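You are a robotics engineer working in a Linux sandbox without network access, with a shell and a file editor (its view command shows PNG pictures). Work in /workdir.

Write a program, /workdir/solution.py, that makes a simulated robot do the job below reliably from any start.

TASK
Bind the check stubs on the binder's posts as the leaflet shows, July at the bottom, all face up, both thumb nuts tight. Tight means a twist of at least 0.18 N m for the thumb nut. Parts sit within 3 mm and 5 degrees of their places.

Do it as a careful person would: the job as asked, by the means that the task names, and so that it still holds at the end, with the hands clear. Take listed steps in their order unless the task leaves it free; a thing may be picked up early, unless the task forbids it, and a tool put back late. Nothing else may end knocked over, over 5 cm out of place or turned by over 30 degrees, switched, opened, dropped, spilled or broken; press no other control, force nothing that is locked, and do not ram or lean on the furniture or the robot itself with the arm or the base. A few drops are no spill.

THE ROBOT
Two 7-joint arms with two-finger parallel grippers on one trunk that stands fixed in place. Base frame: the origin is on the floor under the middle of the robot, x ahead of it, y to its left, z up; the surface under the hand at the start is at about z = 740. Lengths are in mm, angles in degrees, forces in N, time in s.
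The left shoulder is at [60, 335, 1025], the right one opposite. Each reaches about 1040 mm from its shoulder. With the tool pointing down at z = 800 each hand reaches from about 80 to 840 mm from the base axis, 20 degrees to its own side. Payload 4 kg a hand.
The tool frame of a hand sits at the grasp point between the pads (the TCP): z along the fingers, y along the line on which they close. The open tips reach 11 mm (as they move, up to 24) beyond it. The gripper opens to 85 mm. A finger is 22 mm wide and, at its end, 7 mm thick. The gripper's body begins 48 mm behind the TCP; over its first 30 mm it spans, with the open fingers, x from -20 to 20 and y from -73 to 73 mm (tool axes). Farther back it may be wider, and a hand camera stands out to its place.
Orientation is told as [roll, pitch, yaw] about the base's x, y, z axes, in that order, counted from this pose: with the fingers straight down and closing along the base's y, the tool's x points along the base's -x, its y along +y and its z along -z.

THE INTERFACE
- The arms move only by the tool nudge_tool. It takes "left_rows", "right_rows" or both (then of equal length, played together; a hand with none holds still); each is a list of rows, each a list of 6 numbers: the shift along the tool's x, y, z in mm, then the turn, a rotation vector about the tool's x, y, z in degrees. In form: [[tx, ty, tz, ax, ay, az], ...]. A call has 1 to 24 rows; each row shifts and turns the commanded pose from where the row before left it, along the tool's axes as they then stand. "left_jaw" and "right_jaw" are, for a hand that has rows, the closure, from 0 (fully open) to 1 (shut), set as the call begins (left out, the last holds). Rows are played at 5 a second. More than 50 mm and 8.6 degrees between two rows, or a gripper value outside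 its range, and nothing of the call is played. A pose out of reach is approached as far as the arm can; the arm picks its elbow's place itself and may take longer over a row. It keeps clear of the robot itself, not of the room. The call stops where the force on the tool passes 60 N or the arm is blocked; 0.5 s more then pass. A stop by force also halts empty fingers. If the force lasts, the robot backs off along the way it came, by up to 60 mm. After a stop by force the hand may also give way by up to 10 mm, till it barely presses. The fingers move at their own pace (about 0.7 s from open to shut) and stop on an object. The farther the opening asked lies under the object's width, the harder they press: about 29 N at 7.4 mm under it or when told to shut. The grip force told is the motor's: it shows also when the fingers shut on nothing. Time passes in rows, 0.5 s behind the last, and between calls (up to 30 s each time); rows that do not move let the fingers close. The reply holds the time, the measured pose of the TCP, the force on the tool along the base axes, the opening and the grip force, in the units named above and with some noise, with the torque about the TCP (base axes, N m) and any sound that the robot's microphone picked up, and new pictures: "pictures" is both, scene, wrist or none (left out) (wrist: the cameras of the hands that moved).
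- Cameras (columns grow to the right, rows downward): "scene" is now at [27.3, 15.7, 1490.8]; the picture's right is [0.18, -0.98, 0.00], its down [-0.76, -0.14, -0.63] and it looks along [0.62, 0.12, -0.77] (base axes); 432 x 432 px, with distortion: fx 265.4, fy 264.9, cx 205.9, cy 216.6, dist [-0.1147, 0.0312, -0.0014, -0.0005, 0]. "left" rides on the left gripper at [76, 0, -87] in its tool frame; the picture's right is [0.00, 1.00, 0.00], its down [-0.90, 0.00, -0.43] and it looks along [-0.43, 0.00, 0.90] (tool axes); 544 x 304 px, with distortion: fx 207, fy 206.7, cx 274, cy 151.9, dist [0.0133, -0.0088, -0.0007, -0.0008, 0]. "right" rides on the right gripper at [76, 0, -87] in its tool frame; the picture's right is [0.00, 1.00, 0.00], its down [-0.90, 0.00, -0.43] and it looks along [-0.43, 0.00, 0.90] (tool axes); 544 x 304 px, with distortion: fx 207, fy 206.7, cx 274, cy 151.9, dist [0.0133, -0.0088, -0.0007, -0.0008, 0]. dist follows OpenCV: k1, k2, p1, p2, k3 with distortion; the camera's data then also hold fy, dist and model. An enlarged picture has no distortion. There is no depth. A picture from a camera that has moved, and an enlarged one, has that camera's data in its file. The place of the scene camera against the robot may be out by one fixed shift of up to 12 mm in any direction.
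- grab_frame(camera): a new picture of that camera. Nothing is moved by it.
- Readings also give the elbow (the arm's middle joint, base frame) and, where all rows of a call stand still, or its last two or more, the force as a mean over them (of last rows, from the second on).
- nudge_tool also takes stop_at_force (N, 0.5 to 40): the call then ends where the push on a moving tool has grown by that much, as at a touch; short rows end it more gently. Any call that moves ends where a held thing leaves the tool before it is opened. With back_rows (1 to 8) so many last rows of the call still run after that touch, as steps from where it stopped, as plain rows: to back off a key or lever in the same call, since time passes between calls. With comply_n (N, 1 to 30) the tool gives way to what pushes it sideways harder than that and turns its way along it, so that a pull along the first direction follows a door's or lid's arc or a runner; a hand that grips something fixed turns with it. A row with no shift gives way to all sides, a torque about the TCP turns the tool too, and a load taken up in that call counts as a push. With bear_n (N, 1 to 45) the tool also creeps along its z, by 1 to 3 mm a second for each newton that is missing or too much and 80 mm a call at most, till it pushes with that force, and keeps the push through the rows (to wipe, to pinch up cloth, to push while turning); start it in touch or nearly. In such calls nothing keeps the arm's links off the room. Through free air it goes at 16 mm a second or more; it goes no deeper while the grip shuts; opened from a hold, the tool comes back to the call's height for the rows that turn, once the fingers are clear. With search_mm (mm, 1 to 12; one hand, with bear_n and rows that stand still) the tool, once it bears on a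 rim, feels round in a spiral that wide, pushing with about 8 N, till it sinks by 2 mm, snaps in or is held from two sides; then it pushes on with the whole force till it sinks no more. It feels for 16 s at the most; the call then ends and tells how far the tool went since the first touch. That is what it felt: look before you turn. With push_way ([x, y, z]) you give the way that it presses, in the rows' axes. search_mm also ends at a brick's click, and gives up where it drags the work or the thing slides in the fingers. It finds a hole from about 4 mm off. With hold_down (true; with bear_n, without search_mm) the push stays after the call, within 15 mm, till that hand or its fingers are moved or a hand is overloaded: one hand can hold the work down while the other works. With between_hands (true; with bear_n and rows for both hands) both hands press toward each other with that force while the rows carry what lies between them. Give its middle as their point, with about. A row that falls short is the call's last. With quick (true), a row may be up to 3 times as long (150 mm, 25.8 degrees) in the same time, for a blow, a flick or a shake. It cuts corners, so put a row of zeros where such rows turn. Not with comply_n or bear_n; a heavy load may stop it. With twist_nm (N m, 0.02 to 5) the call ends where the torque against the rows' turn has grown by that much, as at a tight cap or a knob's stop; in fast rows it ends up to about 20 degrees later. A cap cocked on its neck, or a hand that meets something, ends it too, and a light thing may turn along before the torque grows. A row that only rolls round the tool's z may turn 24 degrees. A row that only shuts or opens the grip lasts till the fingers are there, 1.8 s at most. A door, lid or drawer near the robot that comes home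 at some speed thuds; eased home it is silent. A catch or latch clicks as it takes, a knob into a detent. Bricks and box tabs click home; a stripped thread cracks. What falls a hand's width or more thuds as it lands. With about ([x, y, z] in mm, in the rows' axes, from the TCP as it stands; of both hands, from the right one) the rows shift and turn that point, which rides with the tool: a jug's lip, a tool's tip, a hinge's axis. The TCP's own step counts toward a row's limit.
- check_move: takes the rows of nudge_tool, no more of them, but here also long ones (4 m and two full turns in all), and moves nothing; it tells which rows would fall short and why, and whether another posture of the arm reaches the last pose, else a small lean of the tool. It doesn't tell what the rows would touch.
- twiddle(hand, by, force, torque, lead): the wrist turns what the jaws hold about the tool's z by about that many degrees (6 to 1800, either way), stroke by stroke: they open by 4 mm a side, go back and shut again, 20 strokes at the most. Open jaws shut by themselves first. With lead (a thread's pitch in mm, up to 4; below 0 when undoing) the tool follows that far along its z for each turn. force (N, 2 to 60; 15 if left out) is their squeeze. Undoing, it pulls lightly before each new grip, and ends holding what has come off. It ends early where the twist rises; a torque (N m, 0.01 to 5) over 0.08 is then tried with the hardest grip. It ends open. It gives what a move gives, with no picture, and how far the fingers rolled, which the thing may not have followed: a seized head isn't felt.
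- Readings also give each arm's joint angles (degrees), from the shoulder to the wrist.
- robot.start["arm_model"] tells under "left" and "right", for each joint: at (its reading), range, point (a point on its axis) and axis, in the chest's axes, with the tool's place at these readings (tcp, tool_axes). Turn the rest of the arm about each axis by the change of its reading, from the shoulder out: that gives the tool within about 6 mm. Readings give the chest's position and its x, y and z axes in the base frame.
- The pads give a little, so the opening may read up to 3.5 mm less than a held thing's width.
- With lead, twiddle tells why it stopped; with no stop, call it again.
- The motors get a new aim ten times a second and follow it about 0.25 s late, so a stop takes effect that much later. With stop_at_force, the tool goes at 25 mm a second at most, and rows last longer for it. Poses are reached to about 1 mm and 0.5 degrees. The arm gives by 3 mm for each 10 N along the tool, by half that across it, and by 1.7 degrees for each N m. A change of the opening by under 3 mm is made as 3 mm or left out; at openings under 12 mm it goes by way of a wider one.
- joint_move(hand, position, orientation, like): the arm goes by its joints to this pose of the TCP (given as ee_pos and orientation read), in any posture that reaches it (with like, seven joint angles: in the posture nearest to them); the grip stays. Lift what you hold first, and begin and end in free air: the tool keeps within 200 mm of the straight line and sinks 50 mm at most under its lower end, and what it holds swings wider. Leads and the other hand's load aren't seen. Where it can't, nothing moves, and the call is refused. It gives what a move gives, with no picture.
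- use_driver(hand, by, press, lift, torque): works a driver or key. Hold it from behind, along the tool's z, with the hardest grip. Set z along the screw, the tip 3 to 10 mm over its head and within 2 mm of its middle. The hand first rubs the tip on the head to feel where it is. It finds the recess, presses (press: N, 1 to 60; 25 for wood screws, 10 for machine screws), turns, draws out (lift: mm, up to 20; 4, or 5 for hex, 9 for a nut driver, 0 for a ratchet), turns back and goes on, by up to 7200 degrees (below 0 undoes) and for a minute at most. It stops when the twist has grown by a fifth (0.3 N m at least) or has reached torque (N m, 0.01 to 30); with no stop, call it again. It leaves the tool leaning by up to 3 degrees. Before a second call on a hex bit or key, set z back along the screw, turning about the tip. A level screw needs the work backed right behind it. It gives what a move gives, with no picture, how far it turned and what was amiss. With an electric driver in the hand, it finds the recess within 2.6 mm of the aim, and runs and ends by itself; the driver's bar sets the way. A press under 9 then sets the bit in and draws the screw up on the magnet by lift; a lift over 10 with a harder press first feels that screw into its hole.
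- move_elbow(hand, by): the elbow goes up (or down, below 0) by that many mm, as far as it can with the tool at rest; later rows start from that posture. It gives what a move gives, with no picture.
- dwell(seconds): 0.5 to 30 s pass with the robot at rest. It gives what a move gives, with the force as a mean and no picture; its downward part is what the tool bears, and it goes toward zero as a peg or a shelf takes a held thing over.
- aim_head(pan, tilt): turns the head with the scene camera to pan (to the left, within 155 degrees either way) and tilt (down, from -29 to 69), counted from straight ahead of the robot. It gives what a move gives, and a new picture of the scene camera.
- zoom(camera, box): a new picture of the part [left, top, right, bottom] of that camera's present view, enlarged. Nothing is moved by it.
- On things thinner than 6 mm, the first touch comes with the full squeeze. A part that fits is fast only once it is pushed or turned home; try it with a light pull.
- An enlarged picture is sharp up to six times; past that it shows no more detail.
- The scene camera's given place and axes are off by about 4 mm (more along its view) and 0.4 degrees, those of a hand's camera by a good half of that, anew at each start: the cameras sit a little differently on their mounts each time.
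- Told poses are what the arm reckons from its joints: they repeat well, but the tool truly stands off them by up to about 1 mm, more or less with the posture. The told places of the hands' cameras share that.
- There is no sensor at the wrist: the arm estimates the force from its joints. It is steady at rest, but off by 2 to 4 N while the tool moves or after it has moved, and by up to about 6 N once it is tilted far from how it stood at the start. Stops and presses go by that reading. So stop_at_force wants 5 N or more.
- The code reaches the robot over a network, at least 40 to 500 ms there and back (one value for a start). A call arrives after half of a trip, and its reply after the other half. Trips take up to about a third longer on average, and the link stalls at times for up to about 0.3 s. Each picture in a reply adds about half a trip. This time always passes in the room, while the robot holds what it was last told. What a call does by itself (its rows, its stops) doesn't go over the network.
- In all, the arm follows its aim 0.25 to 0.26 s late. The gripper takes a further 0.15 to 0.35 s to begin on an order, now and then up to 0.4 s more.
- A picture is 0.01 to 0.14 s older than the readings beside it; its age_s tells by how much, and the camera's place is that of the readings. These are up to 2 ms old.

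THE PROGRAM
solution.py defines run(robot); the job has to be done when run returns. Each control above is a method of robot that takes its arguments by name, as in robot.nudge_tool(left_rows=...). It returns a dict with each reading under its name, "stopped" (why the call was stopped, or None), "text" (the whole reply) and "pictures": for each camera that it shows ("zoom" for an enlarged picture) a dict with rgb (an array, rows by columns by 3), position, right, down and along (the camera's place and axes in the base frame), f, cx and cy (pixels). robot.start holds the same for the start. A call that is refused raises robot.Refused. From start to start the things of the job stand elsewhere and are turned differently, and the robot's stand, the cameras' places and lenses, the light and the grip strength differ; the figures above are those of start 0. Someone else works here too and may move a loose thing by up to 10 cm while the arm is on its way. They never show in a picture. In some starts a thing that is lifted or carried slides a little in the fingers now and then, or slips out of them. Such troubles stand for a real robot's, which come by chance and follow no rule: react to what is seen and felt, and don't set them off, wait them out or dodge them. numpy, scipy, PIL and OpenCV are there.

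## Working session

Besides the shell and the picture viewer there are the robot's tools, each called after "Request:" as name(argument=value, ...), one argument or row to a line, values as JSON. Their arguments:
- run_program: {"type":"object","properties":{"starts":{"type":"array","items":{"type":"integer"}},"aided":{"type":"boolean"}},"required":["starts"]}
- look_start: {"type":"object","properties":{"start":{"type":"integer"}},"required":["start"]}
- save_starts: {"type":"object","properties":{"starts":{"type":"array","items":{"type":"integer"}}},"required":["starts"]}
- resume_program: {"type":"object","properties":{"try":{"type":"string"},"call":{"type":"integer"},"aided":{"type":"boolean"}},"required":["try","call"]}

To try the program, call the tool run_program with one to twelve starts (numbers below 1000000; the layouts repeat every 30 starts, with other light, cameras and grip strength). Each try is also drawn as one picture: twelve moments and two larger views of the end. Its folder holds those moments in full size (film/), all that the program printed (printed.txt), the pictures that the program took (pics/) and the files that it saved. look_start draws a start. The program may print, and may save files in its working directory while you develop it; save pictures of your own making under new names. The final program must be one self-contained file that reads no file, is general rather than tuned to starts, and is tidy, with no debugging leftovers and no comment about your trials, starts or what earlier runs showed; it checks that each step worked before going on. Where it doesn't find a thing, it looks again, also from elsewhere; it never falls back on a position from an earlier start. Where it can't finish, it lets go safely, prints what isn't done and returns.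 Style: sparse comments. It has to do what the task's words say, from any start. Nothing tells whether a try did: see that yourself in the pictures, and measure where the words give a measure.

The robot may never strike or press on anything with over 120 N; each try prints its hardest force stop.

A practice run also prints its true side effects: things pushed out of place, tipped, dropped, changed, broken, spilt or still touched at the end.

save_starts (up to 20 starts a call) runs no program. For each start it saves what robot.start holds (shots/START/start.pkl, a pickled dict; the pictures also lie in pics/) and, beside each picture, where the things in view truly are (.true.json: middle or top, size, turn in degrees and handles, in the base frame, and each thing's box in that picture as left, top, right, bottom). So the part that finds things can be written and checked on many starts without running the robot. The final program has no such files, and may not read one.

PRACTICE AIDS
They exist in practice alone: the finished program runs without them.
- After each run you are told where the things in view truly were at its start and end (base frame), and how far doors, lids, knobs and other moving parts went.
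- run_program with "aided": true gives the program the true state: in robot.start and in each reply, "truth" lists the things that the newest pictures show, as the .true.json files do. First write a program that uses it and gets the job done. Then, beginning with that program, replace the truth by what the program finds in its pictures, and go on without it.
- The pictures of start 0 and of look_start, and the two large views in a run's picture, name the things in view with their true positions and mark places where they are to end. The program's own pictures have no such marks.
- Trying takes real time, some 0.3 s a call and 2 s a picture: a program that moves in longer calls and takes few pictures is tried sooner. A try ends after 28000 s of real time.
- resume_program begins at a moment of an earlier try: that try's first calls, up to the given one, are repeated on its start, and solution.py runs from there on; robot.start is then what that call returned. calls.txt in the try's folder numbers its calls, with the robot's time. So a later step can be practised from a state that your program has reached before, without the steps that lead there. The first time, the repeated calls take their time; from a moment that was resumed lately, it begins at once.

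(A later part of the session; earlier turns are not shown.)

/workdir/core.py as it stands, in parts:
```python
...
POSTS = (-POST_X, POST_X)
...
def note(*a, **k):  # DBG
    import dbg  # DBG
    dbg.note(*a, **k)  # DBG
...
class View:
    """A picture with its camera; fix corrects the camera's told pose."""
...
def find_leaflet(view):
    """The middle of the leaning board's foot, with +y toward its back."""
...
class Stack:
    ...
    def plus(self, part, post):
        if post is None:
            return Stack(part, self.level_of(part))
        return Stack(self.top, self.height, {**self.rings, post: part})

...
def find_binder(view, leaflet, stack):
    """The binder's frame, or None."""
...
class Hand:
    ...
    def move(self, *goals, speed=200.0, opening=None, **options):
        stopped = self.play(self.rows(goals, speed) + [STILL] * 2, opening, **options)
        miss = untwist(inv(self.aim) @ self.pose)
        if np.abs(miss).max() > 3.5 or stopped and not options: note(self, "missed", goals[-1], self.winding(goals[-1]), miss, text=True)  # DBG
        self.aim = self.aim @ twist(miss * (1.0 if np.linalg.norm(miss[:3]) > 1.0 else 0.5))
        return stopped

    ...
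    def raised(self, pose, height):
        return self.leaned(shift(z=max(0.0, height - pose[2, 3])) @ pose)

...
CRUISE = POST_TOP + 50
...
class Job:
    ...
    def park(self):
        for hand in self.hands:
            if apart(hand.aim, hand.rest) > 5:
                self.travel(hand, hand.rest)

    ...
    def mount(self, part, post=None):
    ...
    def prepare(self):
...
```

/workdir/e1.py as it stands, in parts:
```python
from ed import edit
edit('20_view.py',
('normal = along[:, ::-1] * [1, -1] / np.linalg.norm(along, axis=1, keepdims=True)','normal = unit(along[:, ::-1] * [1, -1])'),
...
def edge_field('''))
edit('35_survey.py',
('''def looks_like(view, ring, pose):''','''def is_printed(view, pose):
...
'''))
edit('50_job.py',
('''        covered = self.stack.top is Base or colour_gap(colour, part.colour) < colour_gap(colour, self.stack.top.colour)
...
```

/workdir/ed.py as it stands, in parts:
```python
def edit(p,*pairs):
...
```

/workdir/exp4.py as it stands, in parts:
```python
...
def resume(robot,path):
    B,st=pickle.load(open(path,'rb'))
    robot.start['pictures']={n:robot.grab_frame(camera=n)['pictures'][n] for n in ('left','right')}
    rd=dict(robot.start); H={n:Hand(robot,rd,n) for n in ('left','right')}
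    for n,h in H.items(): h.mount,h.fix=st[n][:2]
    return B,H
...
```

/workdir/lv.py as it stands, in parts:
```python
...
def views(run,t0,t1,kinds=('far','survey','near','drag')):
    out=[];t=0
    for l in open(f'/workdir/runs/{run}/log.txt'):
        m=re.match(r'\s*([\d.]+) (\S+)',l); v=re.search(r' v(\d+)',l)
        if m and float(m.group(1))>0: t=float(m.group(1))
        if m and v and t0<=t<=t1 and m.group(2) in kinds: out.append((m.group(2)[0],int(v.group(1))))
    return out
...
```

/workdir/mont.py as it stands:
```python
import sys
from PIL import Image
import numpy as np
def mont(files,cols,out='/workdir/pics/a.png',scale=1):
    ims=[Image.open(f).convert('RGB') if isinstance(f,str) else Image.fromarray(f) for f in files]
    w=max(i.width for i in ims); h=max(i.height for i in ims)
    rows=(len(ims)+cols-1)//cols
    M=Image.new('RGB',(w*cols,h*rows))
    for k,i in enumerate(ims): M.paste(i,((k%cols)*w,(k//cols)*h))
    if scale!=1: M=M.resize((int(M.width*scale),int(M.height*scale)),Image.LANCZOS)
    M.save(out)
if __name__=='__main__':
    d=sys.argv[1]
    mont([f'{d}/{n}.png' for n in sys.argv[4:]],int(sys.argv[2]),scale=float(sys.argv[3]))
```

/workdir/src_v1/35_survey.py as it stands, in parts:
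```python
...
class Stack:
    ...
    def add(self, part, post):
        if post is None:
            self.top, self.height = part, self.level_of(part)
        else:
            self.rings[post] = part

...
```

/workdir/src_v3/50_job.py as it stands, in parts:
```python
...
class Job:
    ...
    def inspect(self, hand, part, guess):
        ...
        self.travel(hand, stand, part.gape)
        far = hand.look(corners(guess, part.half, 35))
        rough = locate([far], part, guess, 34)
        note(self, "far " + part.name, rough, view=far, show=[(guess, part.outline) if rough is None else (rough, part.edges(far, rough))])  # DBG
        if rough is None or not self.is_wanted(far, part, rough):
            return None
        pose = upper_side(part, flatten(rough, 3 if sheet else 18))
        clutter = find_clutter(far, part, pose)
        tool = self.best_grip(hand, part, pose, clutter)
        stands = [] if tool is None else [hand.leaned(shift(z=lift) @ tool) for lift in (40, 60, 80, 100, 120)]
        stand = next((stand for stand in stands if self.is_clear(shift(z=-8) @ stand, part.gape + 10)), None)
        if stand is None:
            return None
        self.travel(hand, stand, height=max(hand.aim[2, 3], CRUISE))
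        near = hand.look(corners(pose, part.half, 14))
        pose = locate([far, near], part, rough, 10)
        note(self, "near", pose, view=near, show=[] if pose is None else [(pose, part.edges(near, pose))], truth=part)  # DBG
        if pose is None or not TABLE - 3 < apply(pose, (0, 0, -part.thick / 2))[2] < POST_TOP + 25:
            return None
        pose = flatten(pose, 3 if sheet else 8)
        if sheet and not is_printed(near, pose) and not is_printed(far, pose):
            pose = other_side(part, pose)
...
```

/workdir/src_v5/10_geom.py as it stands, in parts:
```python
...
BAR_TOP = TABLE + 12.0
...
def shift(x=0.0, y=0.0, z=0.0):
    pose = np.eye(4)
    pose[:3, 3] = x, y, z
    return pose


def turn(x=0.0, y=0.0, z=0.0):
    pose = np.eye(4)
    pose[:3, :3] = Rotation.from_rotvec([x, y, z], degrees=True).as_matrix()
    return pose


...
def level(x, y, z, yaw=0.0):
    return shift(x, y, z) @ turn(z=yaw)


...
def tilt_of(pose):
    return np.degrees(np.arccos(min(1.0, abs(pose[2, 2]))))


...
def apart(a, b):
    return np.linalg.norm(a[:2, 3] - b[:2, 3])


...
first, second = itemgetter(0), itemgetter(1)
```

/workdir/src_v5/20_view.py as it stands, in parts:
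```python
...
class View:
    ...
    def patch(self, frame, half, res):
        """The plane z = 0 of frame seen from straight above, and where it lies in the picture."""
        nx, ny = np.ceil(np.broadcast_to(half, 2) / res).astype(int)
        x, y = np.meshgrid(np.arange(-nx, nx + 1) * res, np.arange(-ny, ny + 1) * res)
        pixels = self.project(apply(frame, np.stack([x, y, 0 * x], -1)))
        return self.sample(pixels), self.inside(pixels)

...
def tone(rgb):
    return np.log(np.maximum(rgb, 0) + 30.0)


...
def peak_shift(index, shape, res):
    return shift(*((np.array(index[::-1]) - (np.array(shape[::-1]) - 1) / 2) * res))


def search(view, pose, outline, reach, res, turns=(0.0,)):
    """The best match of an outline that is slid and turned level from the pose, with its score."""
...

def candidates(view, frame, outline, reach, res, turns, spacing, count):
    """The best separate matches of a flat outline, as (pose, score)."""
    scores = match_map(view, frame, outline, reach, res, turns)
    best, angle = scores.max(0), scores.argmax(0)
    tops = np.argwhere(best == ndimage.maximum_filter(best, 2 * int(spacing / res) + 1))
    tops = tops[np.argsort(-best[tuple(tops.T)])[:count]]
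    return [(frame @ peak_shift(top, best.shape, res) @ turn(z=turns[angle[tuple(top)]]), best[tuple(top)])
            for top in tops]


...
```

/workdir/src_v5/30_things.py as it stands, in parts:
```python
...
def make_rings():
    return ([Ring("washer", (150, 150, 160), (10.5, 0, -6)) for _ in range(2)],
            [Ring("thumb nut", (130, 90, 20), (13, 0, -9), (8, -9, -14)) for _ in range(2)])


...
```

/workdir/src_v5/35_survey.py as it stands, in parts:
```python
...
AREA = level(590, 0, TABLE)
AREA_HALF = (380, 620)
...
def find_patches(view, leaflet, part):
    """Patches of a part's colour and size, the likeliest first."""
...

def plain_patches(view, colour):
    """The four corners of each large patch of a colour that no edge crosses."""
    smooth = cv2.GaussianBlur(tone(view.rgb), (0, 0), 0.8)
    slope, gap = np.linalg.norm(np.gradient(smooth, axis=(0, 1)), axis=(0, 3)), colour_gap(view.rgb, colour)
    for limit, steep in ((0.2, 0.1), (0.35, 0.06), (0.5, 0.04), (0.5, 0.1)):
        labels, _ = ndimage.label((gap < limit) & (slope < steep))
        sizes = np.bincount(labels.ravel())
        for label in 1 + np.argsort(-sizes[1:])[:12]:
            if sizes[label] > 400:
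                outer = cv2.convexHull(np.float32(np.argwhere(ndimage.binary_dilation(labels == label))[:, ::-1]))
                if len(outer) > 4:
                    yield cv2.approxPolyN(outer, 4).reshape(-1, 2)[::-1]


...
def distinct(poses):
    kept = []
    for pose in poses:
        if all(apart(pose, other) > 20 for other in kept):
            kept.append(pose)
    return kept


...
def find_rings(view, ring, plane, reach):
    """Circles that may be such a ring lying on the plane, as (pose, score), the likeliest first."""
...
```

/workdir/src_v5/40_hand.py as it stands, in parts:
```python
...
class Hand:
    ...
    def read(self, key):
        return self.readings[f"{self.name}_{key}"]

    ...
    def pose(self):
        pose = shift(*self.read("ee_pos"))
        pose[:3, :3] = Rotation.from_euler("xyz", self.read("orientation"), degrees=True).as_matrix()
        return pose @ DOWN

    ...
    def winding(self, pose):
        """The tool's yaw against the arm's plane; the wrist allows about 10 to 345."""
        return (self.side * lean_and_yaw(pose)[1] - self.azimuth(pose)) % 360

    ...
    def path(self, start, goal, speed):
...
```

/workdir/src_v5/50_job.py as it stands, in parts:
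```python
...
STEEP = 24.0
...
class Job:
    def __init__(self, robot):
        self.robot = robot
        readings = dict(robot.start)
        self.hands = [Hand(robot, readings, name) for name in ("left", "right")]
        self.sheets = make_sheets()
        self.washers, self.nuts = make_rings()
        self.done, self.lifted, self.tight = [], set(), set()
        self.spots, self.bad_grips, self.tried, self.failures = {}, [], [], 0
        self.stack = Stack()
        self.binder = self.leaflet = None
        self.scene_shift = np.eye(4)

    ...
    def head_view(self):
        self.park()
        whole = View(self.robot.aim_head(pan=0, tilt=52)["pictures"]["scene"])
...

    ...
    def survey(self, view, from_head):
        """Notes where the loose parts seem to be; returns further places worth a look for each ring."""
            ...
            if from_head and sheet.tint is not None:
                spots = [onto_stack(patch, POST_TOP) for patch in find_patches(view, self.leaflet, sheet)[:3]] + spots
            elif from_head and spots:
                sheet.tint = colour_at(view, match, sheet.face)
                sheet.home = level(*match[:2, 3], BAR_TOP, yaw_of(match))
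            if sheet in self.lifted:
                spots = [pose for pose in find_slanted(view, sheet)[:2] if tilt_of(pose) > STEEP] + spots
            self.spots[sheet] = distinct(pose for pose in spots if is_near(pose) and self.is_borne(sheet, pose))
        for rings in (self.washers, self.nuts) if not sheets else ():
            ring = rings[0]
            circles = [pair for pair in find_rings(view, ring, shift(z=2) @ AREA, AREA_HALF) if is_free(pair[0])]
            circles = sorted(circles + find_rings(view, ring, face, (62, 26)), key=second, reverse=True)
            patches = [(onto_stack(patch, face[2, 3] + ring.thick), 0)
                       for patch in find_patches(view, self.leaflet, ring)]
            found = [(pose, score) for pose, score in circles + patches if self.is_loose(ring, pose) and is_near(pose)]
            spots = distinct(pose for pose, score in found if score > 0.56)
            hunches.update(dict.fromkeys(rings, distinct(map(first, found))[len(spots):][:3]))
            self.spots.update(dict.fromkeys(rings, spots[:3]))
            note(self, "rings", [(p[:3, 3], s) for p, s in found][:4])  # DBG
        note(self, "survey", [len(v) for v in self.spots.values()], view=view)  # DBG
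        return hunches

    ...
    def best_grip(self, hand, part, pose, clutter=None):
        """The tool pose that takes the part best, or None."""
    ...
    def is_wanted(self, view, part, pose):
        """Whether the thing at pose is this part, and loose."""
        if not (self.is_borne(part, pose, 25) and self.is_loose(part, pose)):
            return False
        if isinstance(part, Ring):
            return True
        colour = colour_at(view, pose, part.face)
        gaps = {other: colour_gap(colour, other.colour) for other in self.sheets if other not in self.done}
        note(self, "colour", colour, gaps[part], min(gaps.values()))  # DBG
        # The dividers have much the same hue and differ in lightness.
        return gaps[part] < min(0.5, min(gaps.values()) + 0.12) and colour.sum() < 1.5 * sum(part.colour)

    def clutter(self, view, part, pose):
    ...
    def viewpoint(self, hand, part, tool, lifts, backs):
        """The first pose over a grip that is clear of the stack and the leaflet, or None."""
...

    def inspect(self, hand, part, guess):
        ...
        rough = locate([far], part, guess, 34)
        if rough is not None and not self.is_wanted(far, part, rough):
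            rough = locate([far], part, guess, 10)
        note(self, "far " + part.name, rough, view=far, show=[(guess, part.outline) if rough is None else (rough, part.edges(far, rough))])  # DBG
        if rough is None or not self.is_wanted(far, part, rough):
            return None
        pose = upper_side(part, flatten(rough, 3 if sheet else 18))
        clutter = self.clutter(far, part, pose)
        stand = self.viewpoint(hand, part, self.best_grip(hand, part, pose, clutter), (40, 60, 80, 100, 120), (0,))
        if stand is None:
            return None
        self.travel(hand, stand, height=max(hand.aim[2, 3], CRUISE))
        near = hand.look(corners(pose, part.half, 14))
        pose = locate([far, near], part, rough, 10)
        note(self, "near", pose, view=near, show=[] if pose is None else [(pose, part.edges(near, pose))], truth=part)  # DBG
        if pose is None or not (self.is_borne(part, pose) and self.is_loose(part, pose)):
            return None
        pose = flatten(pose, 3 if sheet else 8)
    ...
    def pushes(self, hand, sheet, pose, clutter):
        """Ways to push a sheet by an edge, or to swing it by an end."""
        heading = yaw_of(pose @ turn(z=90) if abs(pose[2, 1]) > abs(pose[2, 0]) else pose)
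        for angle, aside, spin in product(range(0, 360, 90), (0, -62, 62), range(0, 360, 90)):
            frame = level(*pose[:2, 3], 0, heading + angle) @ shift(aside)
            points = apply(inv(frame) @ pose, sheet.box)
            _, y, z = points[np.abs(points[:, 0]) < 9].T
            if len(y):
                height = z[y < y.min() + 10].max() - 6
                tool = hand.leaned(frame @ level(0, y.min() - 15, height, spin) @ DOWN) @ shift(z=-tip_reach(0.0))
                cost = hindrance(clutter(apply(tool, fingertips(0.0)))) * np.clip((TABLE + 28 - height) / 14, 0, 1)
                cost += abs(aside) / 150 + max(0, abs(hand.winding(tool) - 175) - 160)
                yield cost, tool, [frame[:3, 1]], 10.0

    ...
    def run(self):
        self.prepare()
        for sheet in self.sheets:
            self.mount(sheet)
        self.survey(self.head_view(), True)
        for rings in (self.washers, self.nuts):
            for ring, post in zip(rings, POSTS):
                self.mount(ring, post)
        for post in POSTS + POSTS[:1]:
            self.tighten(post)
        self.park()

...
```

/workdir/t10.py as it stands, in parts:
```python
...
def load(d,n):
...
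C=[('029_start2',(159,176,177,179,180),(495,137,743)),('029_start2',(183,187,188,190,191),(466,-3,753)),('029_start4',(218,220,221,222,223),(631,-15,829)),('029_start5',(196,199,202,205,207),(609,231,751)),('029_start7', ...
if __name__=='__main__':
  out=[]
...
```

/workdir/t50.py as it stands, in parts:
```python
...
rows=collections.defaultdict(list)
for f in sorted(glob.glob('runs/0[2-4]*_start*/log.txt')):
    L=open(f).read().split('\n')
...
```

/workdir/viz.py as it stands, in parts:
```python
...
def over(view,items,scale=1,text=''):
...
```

View /workdir/pics/a.png

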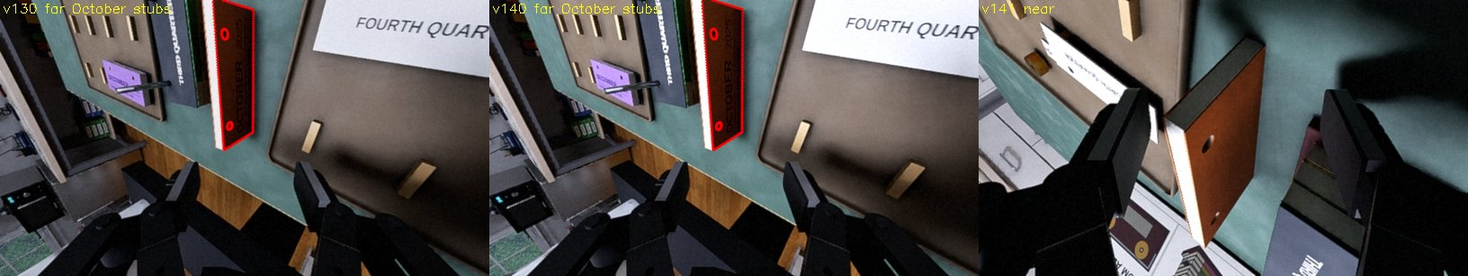

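```bash
cd /workdir && cat > t51.py <<'EOF'
from t10 import *
out=[]
for n in (269,273,277,281,285,289):
    view,_=load('044_start49',n)
    im,seen=view.patch(level(280,322,754,-90),55,0.5)
    out.append(np.uint8(np.clip(im*seen[...,None],0,255))[::-1])
    w=make_rings()[0][0]
    lf=level(760,0,740,-90)
    ps=find_patches(view,lf,w)
    print(n,len(ps),[i for i,p in enumerate(ps) if apart(p,shift(280,322))<20],[(round(s,2)) for p,s in find_rings(view,w,shift(z=2)@AREA,AREA_HALF) if apart(p,shift(280,322))<20])
mont(out,6)
EOF
python3 t51.py
```

```text
269 44 [33] []
273 11 [5] []
277 31 [23] []
281 24 [17] []
285 10 [] []
289 30 [] []
```

View /workdir/pics/a.png

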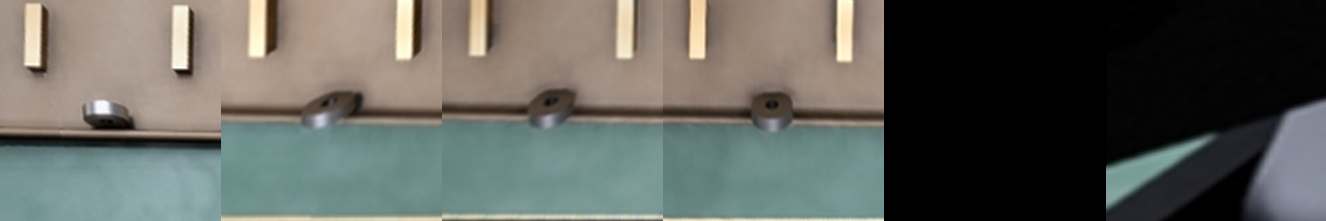

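```bash
cd /workdir && cat > t52.py <<'EOF'
from t10 import *
import os
def find_changes(view,before,count=12):
    res=2.0
    plane=shift(z=10)@AREA
    (now,seen),(then,_)=(v.patch(plane,AREA_HALF,res) for v in (view,before))
    change=tone(now)-tone(then)
    change=np.linalg.norm(cv2.GaussianBlur(change-cv2.GaussianBlur(change,(0,0),20),(0,0),1.5),axis=2)*seen
    change=cv2.GaussianBlur(change,(0,0),3)
    tops=np.argwhere(change==ndimage.maximum_filter(change,21))
    tops=tops[np.argsort(-change[tuple(tops.T)])[:count]]
    return [(plane@peak_shift(t,change.shape,res),change[tuple(t)]) for t in tops]
if __name__=='__main__':
  for d in sorted(glob.glob('runs/04[0-4]_start*')):
    if not os.path.exists(d+'/log.txt'): continue
    L=open(d+'/log.txt').read().split('\n'); run=d[5:]
    ref=None; true=None; binder=None; rings=False
    for l in L:
        if ' rings ' in l: rings=True
        m=re.search(r' tip \[(\S+) (\S+)',l)
        if m: binder=shift(float(m[1]),float(m[2]))
        m=re.search(r'TROUBLE .*TRUE \[(\S+) (\S+) (\S+) (\S+) (\S+)\]',l)
        if m and ref is not None: true=[float(x) for x in m.groups()]
        m=re.search(r' survey .* v(\d+)',l)
        if m and rings:
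            try: view,_=load(run,int(m[1]))
            except Exception: continue
            if view.eye[2]<1400: continue
            if ref is None: ref=view; continue
            if true is None: continue
            ch=find_changes(view,ref,40)
            ch=[(p,s) for p,s in ch if p[0,3]>200]
            r=[i for i,(p,s) in enumerate(ch) if apart(p,shift(*true[:2]))<25]
            print(run,m[1],true,'rank',r[:1],'%.2f'%ch[r[0]][1] if r else '',np.round([s for _,s in ch[:9]],2))
            true=None
EOF
python3 t52.py | cut -c1-170
```

```text
040_start11 369 [603.0, 129.0, 743.0, 64.0, 0.0] rank [3] 0.05 [0.74 0.66 0.55 0.05 0.04 0.04 0.04 0.04 0.03]
040_start11 404 [536.0, 32.0, 825.0, 65.0, 0.0] rank []  [0.67 0.64 0.55 0.38 0.05 0.05 0.04 0.04 0.04]
040_start11 424 [644.0, -126.0, 756.0, -48.0, 90.0] rank [0] 1.52 [1.52 1.33 1.3  1.27 0.71 0.65 0.55 0.14 0.07]
040_start11 446 [569.0, 97.0, 840.0, -11.0, 0.0] rank []  [1.49 1.32 1.28 1.27 0.71 0.65 0.55 0.15 0.07]
040_start13 353 [475.0, 36.0, 747.0, 29.0, 0.0] rank [2] 0.36 [0.79 0.39 0.36 0.18 0.06 0.06 0.06 0.05 0.04]
040_start13 359 [457.0, -43.0, 825.0, 38.0, 0.0] rank [8] 0.04 [0.79 0.39 0.32 0.18 0.07 0.05 0.04 0.04 0.04]
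040_start13 379 [451.0, -140.0, 829.0, -20.0, 0.0] rank []  [1.27 1.22 1.2  0.88 0.71 0.39 0.18 0.12 0.09]
040_start13 386 [422.0, -34.0, 829.0, -15.0, 0.0] rank [6] 0.12 [1.28 1.27 1.22 0.68 0.39 0.18 0.12 0.1  0.07]
040_start17 296 [580.0, 95.0, 750.0, -36.0, 90.0] rank []  [0.79 0.49 0.44 0.03 0.02 0.02 0.02 0.02 0.02]
040_start17 315 [462.0, 37.0, 825.0, 23.0, 0.0] rank []  [0.79 0.58 0.48 0.44 0.09 0.07 0.07 0.06 0.06]
040_start17 351 [644.0, -140.0, 751.0, 44.0, 0.0] rank [2] 1.26 [1.41 1.27 1.26 1.2  0.69 0.48 0.45 0.25 0.03]
040_start17 359 [463.0, 36.0, 840.0, 78.0, 0.0] rank []  [1.39 1.24 1.2  0.7  0.57 0.49 0.45 0.25 0.09]
040_start20 347 [631.0, 310.0, 747.0, -111.0, 0.0] rank [1] 0.54 [0.75 0.54 0.52 0.07 0.05 0.04 0.04 0.03 0.02]
040_start20 375 [486.0, 44.0, 825.0, -142.0, 0.0] rank []  [0.75 0.54 0.53 0.07 0.05 0.04 0.04 0.04 0.03]
040_start20 386 [486.0, 44.0, 825.0, -142.0, 0.0] rank []  [0.76 0.54 0.52 0.41 0.07 0.04 0.04 0.03 0.03]
040_start20 407 [594.0, -32.0, 747.0, -96.0, 180.0] rank [3] 1.09 [1.59 1.31 1.24 1.09 0.69 0.55 0.53 0.04 0.03]
040_start20 415 [486.0, 44.0, 840.0, 162.0, 0.0] rank []  [1.6  1.31 1.24 1.23 0.69 0.54 0.53 0.07 0.04]
040_start23 516 [570.0, 72.0, 747.0, 110.0, 180.0] rank [3] 0.34 [0.76 0.54 0.36 0.34 0.06 0.06 0.05 0.03 0.03]
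040_start23 522 [489.0, -33.0, 825.0, -58.0, 0.0] rank []  [0.76 0.55 0.36 0.34 0.08 0.05 0.03 0.03 0.03]
040_start23 542 [478.0, -100.0, 747.0, -81.0, 0.0] rank [3] 0.95 [1.49 1.38 1.3  0.95 0.63 0.54 0.36 0.05 0.05]
040_start23 548 [489.0, -33.0, 840.0, -162.0, 0.0] rank []  [1.45 1.38 1.31 0.78 0.64 0.54 0.36 0.06 0.05]
040_start27 419 [540.0, 63.0, 825.0, 108.0, 0.0] rank []  [0.62 0.48 0.44 0.31 0.05 0.04 0.04 0.04 0.03]
040_start27 425 [564.0, 24.0, 825.0, 148.0, 0.0] rank [7] 0.05 [0.63 0.48 0.44 0.34 0.09 0.07 0.05 0.05 0.04]
040_start27 445 [556.0, 1.0, 751.0, 165.0, 40.0] rank [1] 1.23 [1.24 1.23 1.18 1.17 0.79 0.48 0.44 0.06 0.04]
040_start27 455 [466.0, -50.0, 747.0, -171.0, 0.0] rank [3] 1.00 [1.26 1.18 1.17 1.   0.76 0.48 0.44 0.11 0.07]
040_start5 479 [521.0, 138.0, 747.0, 86.0, 0.0] rank [0] 0.72 [0.72 0.5  0.39 0.07 0.06 0.04 0.03 0.03 0.03]
040_start5 505 [494.0, 63.0, 814.0, 22.0, 0.0] rank [4] 0.06 [0.93 0.5  0.37 0.06 0.06 0.06 0.04 0.04 0.04]
040_start5 534 [494.0, 63.0, 814.0, 22.0, 0.0] rank [6] 0.05 [0.93 0.51 0.37 0.07 0.06 0.06 0.05 0.05 0.04]
040_start5 541 [496.0, 63.0, 814.0, 31.0, 0.0] rank []  [0.95 0.51 0.37 0.14 0.14 0.13 0.13 0.06 0.06]
040_start5 595 [494.0, 60.0, 814.0, 29.0, 0.0] rank []  [0.93 0.93 0.81 0.5  0.38 0.21 0.19 0.09 0.07]
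040_start5 662 [494.0, 60.0, 814.0, 29.0, 0.0] rank []  [0.93 0.93 0.82 0.5  0.37 0.22 0.19 0.09 0.08]
040_start5 670 [494.0, 60.0, 814.0, 29.0, 0.0] rank []  [0.93 0.93 0.82 0.51 0.37 0.22 0.19 0.09 0.08]
040_start5 695 [494.0, 60.0, 814.0, 29.0, 0.0] rank []  [0.93 0.92 0.81 0.5  0.37 0.22 0.19 0.08 0.08]
040_start5 707 [494.0, 60.0, 814.0, 29.0, 0.0] rank []  [0.93 0.92 0.82 0.5  0.37 0.22 0.2  0.09 0.08]
040_start5 750 [494.0, 60.0, 814.0, 29.0, 0.0] rank []  [0.93 0.93 0.81 0.5  0.37 0.22 0.19 0.09 0.07]
040_start8 279 [460.0, -104.0, 743.0, -114.0, 0.0] rank [3] 0.28 [0.64 0.53 0.5  0.28 0.06 0.05 0.04 0.04 0.03]
040_start8 285 [482.0, -105.0, 743.0, -115.0, 0.0] rank [3] 0.43 [0.64 0.53 0.5  0.43 0.05 0.04 0.03 0.03 0.03]
040_start8 304 [513.0, -102.0, 829.0, 126.0, 0.0] rank []  [1.34 1.33 1.17 1.03 0.6  0.53 0.5  0.08 0.05]
040_start8 311 [532.0, -22.0, 840.0, -15.0, 0.0] rank []  [1.34 1.33 1.18 0.58 0.57 0.53 0.5  0.06 0.05]
041_start108 137 [666.0, -256.0, 751.0, -165.0, 0.0] rank [0] 1.42 [1.42 1.41 1.41 1.39 0.62 0.55 0.37 0.33 0.26]
044_start30 277 [472.0, 149.0, 743.0, -21.0, 0.0] rank [2] 0.48 [0.8  0.54 0.48 0.04 0.04 0.03 0.03 0.03 0.03]
044_start30 304 [477.0, 146.0, 745.0, -23.0, 13.0] rank [0] 0.77 [0.77 0.56 0.5  0.49 0.43 0.42 0.26 0.26 0.22]
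044_start30 320 [477.0, 145.0, 745.0, -23.0, 12.0] rank [0] 0.81 [0.81 0.56 0.55 0.55 0.49 0.47 0.32 0.29 0.26]
044_start30 356 [477.0, 145.0, 743.0, -22.0, 0.0] rank [0] 0.81 [0.81 0.56 0.55 0.55 0.49 0.48 0.31 0.29 0.26]
044_start31 207 [425.0, 71.0, 825.0, -132.0, 0.0] rank [3] 0.10 [0.56 0.53 0.34 0.1  0.05 0.04 0.04 0.04 0.04]
044_start31 225 [399.0, -19.0, 825.0, -153.0, 0.0] rank []  [0.68 0.57 0.44 0.34 0.08 0.06 0.06 0.05 0.05]
044_start31 230 [399.0, -19.0, 825.0, -153.0, 0.0] rank []  [0.68 0.57 0.37 0.34 0.07 0.06 0.06 0.05 0.05]
044_start31 253 [436.0, 68.0, 832.0, -32.0, 41.0] rank []  [1.29 1.19 1.12 0.68 0.57 0.34 0.07 0.06 0.06]
044_start31 275 [399.0, -20.0, 840.0, -35.0, 0.0] rank []  [1.36 1.29 1.12 0.64 0.6  0.57 0.34 0.09 0.06]
044_start31 285 [399.0, -20.0, 840.0, -35.0, 0.0] rank []  [1.34 1.31 1.3  1.12 0.61 0.57 0.34 0.09 0.07]
044_start33 239 [563.0, 60.0, 825.0, 173.0, 0.0] rank [6] 0.02 [0.71 0.51 0.5  0.07 0.04 0.03 0.02 0.02 0.02]
044_start33 252 [552.0, 20.0, 825.0, 164.0, 0.0] rank []  [0.71 0.66 0.51 0.49 0.12 0.1  0.06 0.06 0.03]
044_start33 257 [584.0, 6.0, 743.0, -178.0, 180.0] rank [3] 0.23 [0.71 0.66 0.51 0.23 0.09 0.06 0.06 0.05 0.03]
044_start33 274 [498.0, -84.0, 756.0, -32.0, 155.0] rank [0] 1.43 [1.43 1.34 1.32 1.04 0.75 0.71 0.51 0.1  0.1 ]
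044_start33 298 [583.0, -25.0, 747.0, -144.0, 180.0] rank [3] 1.01 [1.37 1.34 1.32 1.01 0.74 0.71 0.51 0.21 0.1 ]
044_start33 309 [426.0, 8.0, 747.0, 70.0, 0.0] rank [3] 0.88 [1.38 1.34 1.32 0.88 0.71 0.71 0.51 0.13 0.11]
044_start34 292 [622.0, 57.0, 825.0, 126.0, 0.0] rank [7] 0.04 [0.5  0.42 0.41 0.34 0.07 0.05 0.04 0.04 0.04]
044_start34 306 [627.0, -25.0, 825.0, 168.0, 180.0] rank [4] 0.09 [0.54 0.43 0.41 0.35 0.09 0.09 0.08 0.08 0.07]
044_start34 311 [650.0, 32.0, 825.0, 126.0, 0.0] rank [3] 0.11 [0.53 0.4  0.35 0.11 0.1  0.07 0.06 0.06 0.05]
044_start34 339 [614.0, 43.0, 829.0, -34.0, 0.0] rank []  [1.51 1.41 1.37 0.99 0.41 0.35 0.13 0.1  0.1 ]
044_start34 347 [427.0, -70.0, 747.0, -94.0, 0.0] rank [3] 0.95 [1.51 1.41 1.39 0.95 0.54 0.41 0.35 0.15 0.09]
044_start34 353 [526.0, -109.0, 747.0, 27.0, 180.0] rank [3] 0.90 [1.51 1.41 1.4  0.9  0.54 0.41 0.35 0.14 0.11]
044_start36 245 [472.0, 47.0, 747.0, 36.0, 0.0] rank [2] 0.33 [0.46 0.4  0.33 0.07 0.06 0.05 0.05 0.04 0.04]
044_start36 263 [402.0, -92.0, 825.0, 18.0, 0.0] rank []  [0.78 0.46 0.4  0.35 0.07 0.05 0.05 0.04 0.04]
044_start36 268 [371.0, -27.0, 743.0, -56.0, 0.0] rank [3] 0.32 [0.78 0.46 0.4  0.32 0.06 0.05 0.05 0.04 0.03]
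044_start36 295 [277.0, -158.0, 752.0, -166.0, 90.0] rank [3] 1.16 [1.33 1.3  1.26 1.16 0.72 0.46 0.4  0.06 0.05]
044_start36 301 [281.0, -188.0, 791.0, -177.0, 79.0] rank []  [1.33 1.3  1.26 0.72 0.68 0.46 0.4  0.07 0.05]
044_start36 307 [403.0, -92.0, 840.0, -66.0, 0.0] rank []  [1.31 1.3  1.26 0.77 0.72 0.46 0.4  0.08 0.04]
044_start36 312 [366.0, -5.0, 747.0, -141.0, 180.0] rank [4] 0.50 [1.33 1.31 1.26 0.72 0.5  0.46 0.4  0.08 0.05]
044_start42 274 [489.0, 123.0, 747.0, 71.0, 27.0] rank [0] 0.46 [0.46 0.45 0.41 0.03 0.03 0.03 0.02 0.02 0.02]
044_start45 207 [494.0, -71.0, 825.0, -28.0, 0.0] rank [4] 0.06 [0.58 0.44 0.3  0.29 0.06 0.06 0.06 0.05 0.05]
044_start45 220 [438.0, -214.0, 743.0, 22.0, 180.0] rank [3] 0.29 [0.6  0.44 0.3  0.29 0.06 0.05 0.05 0.05 0.05]
044_start45 225 [440.0, -120.0, 825.0, 43.0, 180.0] rank []  [0.6  0.44 0.3  0.28 0.05 0.05 0.04 0.04 0.04]
044_start45 246 [455.0, -191.0, 747.0, 126.0, 180.0] rank [3] 0.79 [1.36 1.26 1.23 0.79 0.71 0.65 0.44 0.3  0.08]
044_start45 265 [328.0, -45.0, 747.0, -62.0, 0.0] rank [4] 0.64 [1.36 1.26 1.24 0.69 0.64 0.44 0.3  0.14 0.11]
044_start45 271 [440.0, -166.0, 832.0, -60.0, 41.0] rank [6] 0.14 [1.36 1.26 1.23 1.22 0.44 0.3  0.14 0.13 0.09]
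044_start49 238 [368.0, 206.0, 754.0, -86.0, 90.0] rank [0] 0.83 [0.83 0.48 0.37 0.32 0.04 0.04 0.03 0.03 0.03]
044_start49 264 [376.0, 67.0, 825.0, 106.0, 0.0] rank []  [0.8  0.37 0.33 0.3  0.07 0.07 0.07 0.04 0.04]
044_start49 269 [280.0, 321.0, 754.0, 93.0, 90.0] rank [1] 0.78 [0.8  0.78 0.37 0.33 0.09 0.08 0.07 0.06 0.05]
044_start49 295 [280.0, 322.0, 754.0, 93.0, 90.0] rank [1] 0.77 [0.8  0.77 0.37 0.33 0.08 0.07 0.06 0.06 0.05]
```

```bash
cd /workdir && python3 - <<'EOF'
from ed import edit
edit('20_view.py',
('''def candidates(view, frame, outline, reach, res, turns, spacing, count):
''','''def peaks(values, spacing, count):
    tops = np.argwhere(values == ndimage.maximum_filter(values, 2 * int(spacing) + 1))
    return [tuple(top) for top in tops[np.argsort(-values[tuple(tops.T)])[:count]]]


def candidates(view, frame, outline, reach, res, turns, spacing, count):
'''),
('''    tops = np.argwhere(best == ndimage.maximum_filter(best, 2 * int(spacing / res) + 1))
    tops = tops[np.argsort(-best[tuple(tops.T)])[:count]]
    return [(frame @ peak_shift(top, best.shape, res) @ turn(z=turns[angle[tuple(top)]]), best[tuple(top)])
            for top in tops]
''','''    return [(frame @ peak_shift(top, best.shape, res) @ turn(z=turns[angle[top]]), best[top])
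            for top in peaks(best, spacing / res, count)]
'''))
edit('35_survey.py',
('''def plain_patches(view, colour):
''','''def find_changes(view, earlier):
    """Places on the table that differ from an earlier picture, the most changed first."""
    plane, res = shift(z=10) @ AREA, 2.0
    now, seen = view.patch(plane, AREA_HALF, res)
    change = tone(now) - tone(earlier.patch(plane, AREA_HALF, res)[0])
    change = np.linalg.norm(cv2.GaussianBlur(change, (0, 0), 1.5) - cv2.GaussianBlur(change, (0, 0), 20), axis=2)
    change = cv2.GaussianBlur(change * seen, (0, 0), 3)
    return [plane @ peak_shift(top, change.shape, res) for top in peaks(change, 10, 8) if change[top] > 0.18]


def plain_patches(view, colour):
'''))
edit('50_job.py',
('''        self.binder = self.leaflet = None
''','''        self.binder = self.leaflet = self.before_rings = None
'''),
('''        for rings in (self.washers, self.nuts) if not sheets else ():
            ring = rings[0]
''','''        changes = list(filter(is_near, find_changes(view, self.before_rings))) if from_head and not sheets else []
        for rings in (self.washers, self.nuts) if not sheets else ():
            ring = rings[0]
'''),
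('''            hunches.update(dict.fromkeys(rings, distinct(map(first, found))[len(spots):][:3]))
''','''            hunches.update(dict.fromkeys(rings, distinct(changes + distinct(map(first, found))[len(spots):][:3])))
'''),
('''        self.survey(self.head_view(), True)
        for rings''','''        self.before_rings = self.head_view()
        self.survey(self.before_rings, True)
        for rings'''),
('''        # The dividers have much the same hue and differ in lightness.
        return gaps[part] < min(0.5, min(gaps.values()) + 0.12) and colour.sum() < 1.5 * sum(part.colour)
''','''        limit = min(0.65 if tilt_of(pose) > STEEP else 0.5, min(gaps.values()) + 0.12)
        # The dividers have much the same hue and differ in lightness.
        return gaps[part] < limit and colour.sum() < 1.5 * sum(part.colour)
'''),
('''        stand = self.viewpoint(hand, part, self.best_grip(hand, part, pose, clutter), (40, 60, 80, 100, 120), (0,))
''','''        tool = self.best_grip(hand, part, pose, clutter)
        if sheet and abs(pose[2, 1]) > 0.9:
            # One that stands on its long edge only needs pushing over.
            return pose, tool
        stand = self.viewpoint(hand, part, tool, (40, 60, 80, 100, 120), (0,))
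'''),
('''                cost += abs(aside) / 150 + max(0, abs(hand.winding(tool) - 175) - 160)
''','''                # Pushing from a raised edge would drag along what the sheet rests on.
                cost += 3 * (z[y > y.max() - 10].max() + 4 < height + 6 < BAR_TOP + 8)
                cost += abs(aside) / 150 + max(0, abs(hand.winding(tool) - 175) - 160)
'''))
EOF
python3 build.py && python3 lint.py; cat dbg.py | head -70; grep -n " 90[0-9]\.\| 91[0-5]\." runs/044_start44/calls.txt | head; grep -n " 194[0-9]\." runs/044_start49/calls.txt | head -20;  grep -n " 114[5-9]\.\| 115[0-9]\." runs/044_start30/calls.txt | head;  grep -n " 62[0-9]\." runs/044_start40/calls.txt | head
```

```text
UNUSED edges {'pose', 'view'}
UNUSED ways_to_lie {'view'}
1866 lines
import numpy as np, pickle, time
from PIL import Image
N=[0]; T0=time.time(); LOG=None
NAMES={'July':'july','Augu':'august','Sept':'september','thir':'third','Octo':'october','Nove':'november','Dece':'december','four':'fourth','cove':'binder cover','wash':'post washer','thum':'thumb nut','bind':'binder back'}
def fmt(x):
    import core
    if isinstance(x,np.ndarray) and x.shape==(4,4): return fmt(np.r_[x[:3,3],core.yaw_of(x),core.tilt_of(x)])
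    if isinstance(x,(np.ndarray,list,tuple)): return '['+' '.join(fmt(v) for v in x)+']'
    if isinstance(x,(float,np.floating)): return f'{x:.2f}' if abs(x)<10 else f'{x:.1f}'
    if x is None: return '-'
    return str(x)[:90]
def note(job,name,*vals,view=None,show=(),truth=None,quiet=False,scene=False,text=False):
    import core
    from viz import over
    global LOG
    if LOG is None: LOG=open('log.txt','a')
    rd={'t':0} if job is None else job.readings if hasattr(job,'readings') else job.hands[0].readings; tag=''
    if view is not None:
        N[0]+=1; tag=f'v{N[0]:03d}'
        n=name.split()[0]
        pickle.dump((view.picture,core.inv(view.told)@view.pose,[p for p,o in show]),open(f'{tag}_{n}.pkl','wb'))
        Image.fromarray(over(view,show,1,tag+' '+name)).save(f'{tag}_{n}.jpg',quality=85)
    tr=''
    if truth is not None and 'truth' in job.robot.start:
        T=list(rd.get('truth',[]))
        if scene or not T:
            r=job.robot.grab_frame(camera='scene'); T=list(r.get('truth',[]))
            for h in job.hands:
                if core.apart(h.aim,h.rest)>5: T+=job.robot.grab_frame(camera=h.name).get('truth',[])
        else: T=[]
        tr=' TRUE '+' '.join(sorted({fmt([*t['centre'],t['yaw'],t['tilt']]) for t in T if t['name'].startswith(NAMES[truth.name[:4]])})) if T else ''
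    line=f"{rd['t']:6.1f} {name} "+' '.join(fmt(v) for v in vals)+f' {tag}{tr}'
    if text: line+=' | '+' | '.join(l for l in rd['text'].split('\n') if l and not l.startswith(('left_','right_','chest','head','t:','truth')))[:330]
    LOG.write(line+'\n'); LOG.flush()
463:463 900.3 s nudge_tool
464:464 900.7 s grab_frame
465:465 901.3 s grab_frame
466:466 902.9 s nudge_tool
467:467 905.3 s nudge_tool
468:468 905.8 s zoom
469:469 907.8 s nudge_tool
470:470 908.1 s zoom
471:471 908.7 s zoom
472:472 910.8 s nudge_tool
1121:1121 1940.6 s nudge_tool
1122:1122 1942.2 s nudge_tool
1123:1123 1942.3 s grab_frame
1124:1124 1942.6 s grab_frame
1125:1125 1944.0 s nudge_tool
1126:1126 1946.6 s nudge_tool
1127:1127 1946.8 s zoom
1128:1128 1948.8 s nudge_tool
1129:1129 1949.0 s zoom
618:618 1145.8 s nudge_tool
619:619 1147.7 s nudge_tool
620:620 1148.0 s grab_frame
621:621 1148.5 s grab_frame
622:622 1150.1 s nudge_tool
623:623 1154.5 s nudge_tool
624:624 1158.4 s nudge_tool
625:625 1158.8 s zoom
373:373 620.8 s nudge_tool
374:374 622.5 s nudge_tool
375:375 622.7 s grab_frame
376:376 622.9 s grab_frame
377:377 624.3 s nudge_tool
378:378 628.2 s nudge_tool
```

```bash
cd /workdir && cat > resume.py <<'EOF'
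"""dev only: rebuild the job's state inside a resumed try"""
import core, glob, pickle, builtins, re, numpy as np
from core import *
from tr import truth
class Proxy:
    def __init__(s,robot):
        s._r=robot; s.start=robot.nudge_tool(left_rows=[[0]*6],right_rows=[[0]*6],pictures='both')
    def __getattr__(s,k): return getattr(s._r,k)
def view(run,n):
    p,fix,_=pickle.load(open(glob.glob(f'/workdir/runs/{run}/v{n:03d}_*.pkl')[0],'rb')); return View(p,fix)
def go(robot,run,k,count=1):
    j=Job(Proxy(robot)); s=int(run.split('start')[1])
    def p(*a): builtins.print(*a); core.note(j,'PRINT',*a)
    core.print=p
    L=open(f'/workdir/runs/{run}/log.txt').read()
    first=int(re.search(r' survey .* v(\d+)',L)[1]); v=view(run,first)
    j.leaflet=find_leaflet(v); j.binder=find_binder(v,j.leaflet,j.stack); j.survey(v,True)
    parts=[(x,None) for x in j.sheets]+list(zip(j.washers,POSTS))+list(zip(j.nuts,POSTS))
    for part,post in parts[:k]: j.done.append(part); j.lifted.add(part); j.stack=j.stack.plus(part,post)
    j.lifted.add(parts[k][0])
    if k>=9: j.before_rings=view(run,int(re.search(r' survey .* v(\d+)',L[L.index(' rings '):])[1]))
    for h in j.hands: h.move(h.raised(h.aim,CRUISE+60))
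    j.prepare()
    for part,post in parts[k:k+count]: j.mount(part,post); p('MOUNTED',part.name)
    j.park()
EOF
head -12 tr.py; cat > solution.py <<'EOF'
import sys; sys.path.insert(0,'/workdir')
import resume
def run(robot): resume.go(robot,'044_start44',4)
EOF
```

```text
import json,sys,pickle
def truth(s):
    out=[]
    for c in ['scene','left','right']:
        d=json.load(open(f'/workdir/shots/{s}/pics/000_{c}.true.json'))
        for t in d['things']:
            t={k:v for k,v in t.items() if k!='box'}
            if t not in out: out.append(t)
    return out
if __name__=='__main__':
    for s in map(int,sys.argv[1:]):
        d=pickle.load(open(f'shots/{s}/start.pkl','rb'))
```

Request:
resume_program(
  try="044_start44",
  call=463,
  aided=true,
)

```text
start 44: the program ran to its end; ended at 1263 s after 188 calls; force stops 0; side effects: stub aug was dropped, not set down; stub oct was dropped, not set down; stub jul was dropped, not set down; picture: runs/047_start44/film.png
truly, at the start (base frame, mm): binder back middle [551.0, 65.0, 790.0], turned 5.0 degrees; july stub bundle middle [567.0, -286.0, 757.0], turned -93.0 degrees; august stub bundle middle [478.0, 400.0, 757.0], turned -90.0 degrees; september stub bundle middle [489.0, -125.0, 757.0], turned -97.0 degrees; third quarter divider middle [570.0, 240.0, 753.0], turned -87.0 degrees; october stub bundle middle [570.0, 400.0, 757.0], turned -89.0 degrees; november stub bundle middle [476.0, -279.0, 757.0], turned -96.0 degrees; december stub bundle middle [478.0, 246.0, 757.0], turned -93.0 degrees; fourth quarter divider middle [580.0, -139.0, 753.0], turned -93.0 degrees; binder cover middle [662.0, 400.0, 754.0], turned -90.0 degrees; post washer middle [733.0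, 380.0, 743.0], turned -82.0 degrees; post washer middle [645.0, 198.0, 747.0], turned -164.0 degrees; thumb nut middle [698.0, -125.0, 751.0], turned 19.0 degrees; thumb nut middle [647.0, -253.0, 751.0], turned 141.0 degrees; right stub tray middle [574.0, -213.0, 746.0], turned -95.0 degrees; left stub tray middle [570.0, 320.0, 746.0], turned -90.0 degrees
truly, at the end (base frame, mm): binder back middle [551.0, 65.0, 790.0], turned 5.0 degrees; july stub bundle middle [551.0, 65.0, 753.0], turned 6.0 degrees; august stub bundle middle [551.0, 65.0, 764.0], turned 6.0 degrees; september stub bundle middle [551.0, 65.0, 775.0], turned 5.0 degrees; third quarter divider middle [556.0, 66.0, 782.0], turned 5.0 degrees; october stub bundle middle [551.0, 65.0, 788.0], turned 6.0 degrees; november stub bundle middle [476.0, -279.0, 757.0], turned -96.0 degrees; december stub bundle middle [478.0, 246.0, 757.0], turned -93.0 degrees; fourth quarter divider middle [580.0, -139.0, 753.0], turned -93.0 degrees; binder cover middle [662.0, 400.0, 754.0], turned -90.0 degrees; thumb nut middle [647.0, -253.0, 751.0], turned 141.0 degrees; left stub tray middle [570.0, 320.0, 746.0], turned -90.0 degrees
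Trying again: there was no room to take the October stubs
Trying again: there was no room to take the October stubs
MOUNTED October stubs
```

```bash
cd /workdir; cat > solution.py <<'EOF'
import sys; sys.path.insert(0,'/workdir')
import resume
def run(robot): resume.go(robot,'044_start49',10)
EOF
```

```text
(no output)
```

Request:
resume_program(
  try="044_start49",
  call=1122,
  aided=true,
)

```text
start 49: the program ran to its end; ended at 2170 s after 136 calls; force stops 0; side effects: stub oct was dropped, not set down; stub nov was dropped, not set down; stub dec was dropped, not set down; picture: runs/048_start49/film.png
truly, at the start (base frame, mm): binder back middle [417.0, 53.0, 790.0], turned 3.0 degrees; july stub bundle middle [414.0, -316.0, 757.0], turned -85.0 degrees; august stub bundle middle [329.0, 399.0, 757.0], turned -91.0 degrees; september stub bundle middle [312.0, -168.0, 757.0], turned -89.0 degrees; third quarter divider middle [419.0, 238.0, 753.0], turned -88.0 degrees; october stub bundle middle [421.0, 398.0, 757.0], turned -90.0 degrees; november stub bundle middle [322.0, -322.0, 757.0], turned -88.0 degrees; december stub bundle middle [326.0, 246.0, 757.0], turned -94.0 degrees; fourth quarter divider middle [405.0, -169.0, 753.0], turned -85.0 degrees; binder cover middle [513.0, 396.0, 754.0], turned -91.0 degrees; post washer middle [548.0, 276.0, 747.0], turned -79.0 degrees; post washer middle [518.0, 181.0, 747.0], turned 103.0 degrees; thumb nut middle [527.0, -141.0, 751.0], turned -102.0 degrees; thumb nut middle [510.0, -233.0, 751.0], turned -42.0 degrees; left stub tray middle [420.0, 318.0, 746.0], turned -91.0 degrees; binder leaflet middle [726.0, -7.0, 873.0], turned -79.0 degrees
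truly, at the end (base frame, mm): binder back middle [417.0, 53.0, 790.0], turned 3.0 degrees; july stub bundle middle [418.0, 53.0, 753.0], turned 3.0 degrees; august stub bundle middle [417.0, 52.0, 764.0], turned 4.0 degrees; september stub bundle middle [417.0, 52.0, 775.0], turned 4.0 degrees; third quarter divider middle [423.0, 54.0, 782.0], turned 4.0 degrees; october stub bundle middle [417.0, 52.0, 788.0], turned 3.0 degrees; november stub bundle middle [418.0, 52.0, 799.0], turned 3.0 degrees; december stub bundle middle [417.0, 52.0, 810.0], turned 3.0 degrees; fourth quarter divider middle [423.0, 54.0, 817.0], turned 3.0 degrees; binder cover middle [418.0, 52.0, 820.0], turned 3.0 degrees; post washer middle [456.0, 71.0, 825.0], turned -75.0 degrees; post washer middle [376.0, 67.0, 825.0], turned 106.0 degrees; thumb nut middle [527.0, -141.0, 751.0], turned -102.0 degrees; thumb nut middle [510.0, -233.0, 751.0], turned -42.0 degrees; left stub tray middle [420.0, 318.0, 746.0], turned -91.0 degrees; right stub tray middle [409.0, -242.0, 746.0], turned -87.0 degrees
MOUNTED washer
```

```bash
cd /workdir && python3 sh.py 048_start49 0 9999 | cut -c1-400; cat > solution.py <<'EOF'
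import sys; sys.path.insert(0,'/workdir')
import resume
def run(robot): resume.go(robot,'044_start40',3)
EOF
```

```text
S02 S45 S46 f47- n49[283 323 754 -90 90] down-1.4 shut19.6 set n51[323 251 750 99 1] down0.2 shut20.7 low "MOUNTED washer"
```

Request:
resume_program(
  try="044_start40",
  call=374,
  aided=true,
)

```text
start 40: the program ran to its end; ended at 782 s after 89 calls; force stops 0; side effects: none; picture: runs/049_start40/film.png
truly, at the start (base frame, mm): binder back middle [520.0, -6.0, 790.0], turned -78.0 degrees; july stub bundle middle [507.0, -341.0, 757.0], turned -91.0 degrees; august stub bundle middle [422.0, 351.0, 757.0], turned -95.0 degrees; september stub bundle middle [424.0, -182.0, 757.0], turned -95.0 degrees; third quarter divider middle [501.0, 184.0, 753.0], turned -92.0 degrees; october stub bundle middle [514.0, 344.0, 757.0], turned -94.0 degrees; november stub bundle middle [416.0, -335.0, 757.0], turned -94.0 degrees; december stub bundle middle [410.0, 198.0, 757.0], turned -98.0 degrees; fourth quarter divider middle [516.0, -193.0, 753.0], turned -91.0 degrees; binder cover middle [605.0, 337.0, 754.0], turned -95.0 degrees; post washer middle [666.0, 226.0, 743.0], turned -137.0 degrees; post washer middle [701.0, 311.0, 743.0], turned 101.0 degrees; thumb nut middle [614.0, -138.0, 751.0], turned -35.0 degrees; thumb nut middle [581.0, -286.0, 751.0], turned 68.0 degrees; left stub tray middle [507.0, 264.0, 746.0], turned -95.0 degrees; right stub tray middle [512.0, -267.0, 746.0], turned -93.0 degrees
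truly, at the end (base frame, mm): binder back middle [520.0, -6.0, 790.0], turned -78.0 degrees; july stub bundle middle [519.0, -6.0, 753.0], turned -78.0 degrees; august stub bundle middle [520.0, -6.0, 764.0], turned -78.0 degrees; september stub bundle middle [521.0, -7.0, 775.0], turned -78.0 degrees; third quarter divider middle [521.0, -12.0, 782.0], turned -78.0 degrees; october stub bundle middle [514.0, 344.0, 757.0], turned -94.0 degrees; november stub bundle middle [416.0, -335.0, 757.0], turned -94.0 degrees; december stub bundle middle [410.0, 198.0, 757.0], turned -98.0 degrees; fourth quarter divider middle [516.0, -193.0, 753.0], turned -91.0 degrees; binder cover middle [605.0, 337.0, 754.0], turned -95.0 degrees; post washer middle [666.0, 226.0, 743.0], turned -137.0 degrees; post washer middle [701.0, 311.0, 743.0], turned 101.0 degrees; thumb nut middle [614.0, -138.0, 751.0], turned -35.0 degrees; thumb nut middle [581.0, -286.0, 751.0], turned 68.0 degrees; left stub tray middle [507.0, 264.0, 746.0], turned -95.0 degrees; right stub tray middle [512.0, -267.0, 746.0], turned -93.0 degrees
MOUNTED third quarter divider
```

```bash
cd /workdir && python3 sh.py 049_start40 0 9999 | cut -c1-400; cat > solution.py <<'EOF'
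import sys; sys.path.insert(0,'/workdir')
import resume
def run(robot): resume.go(robot,'044_start30',7)
EOF
```

```text
S02 S22 n25[454 37 747 -80 8] down4.0 shut53.5 set n27[496 184 754 88 0] down-1.1 shut54.0 low "MOUNTED divider"
```

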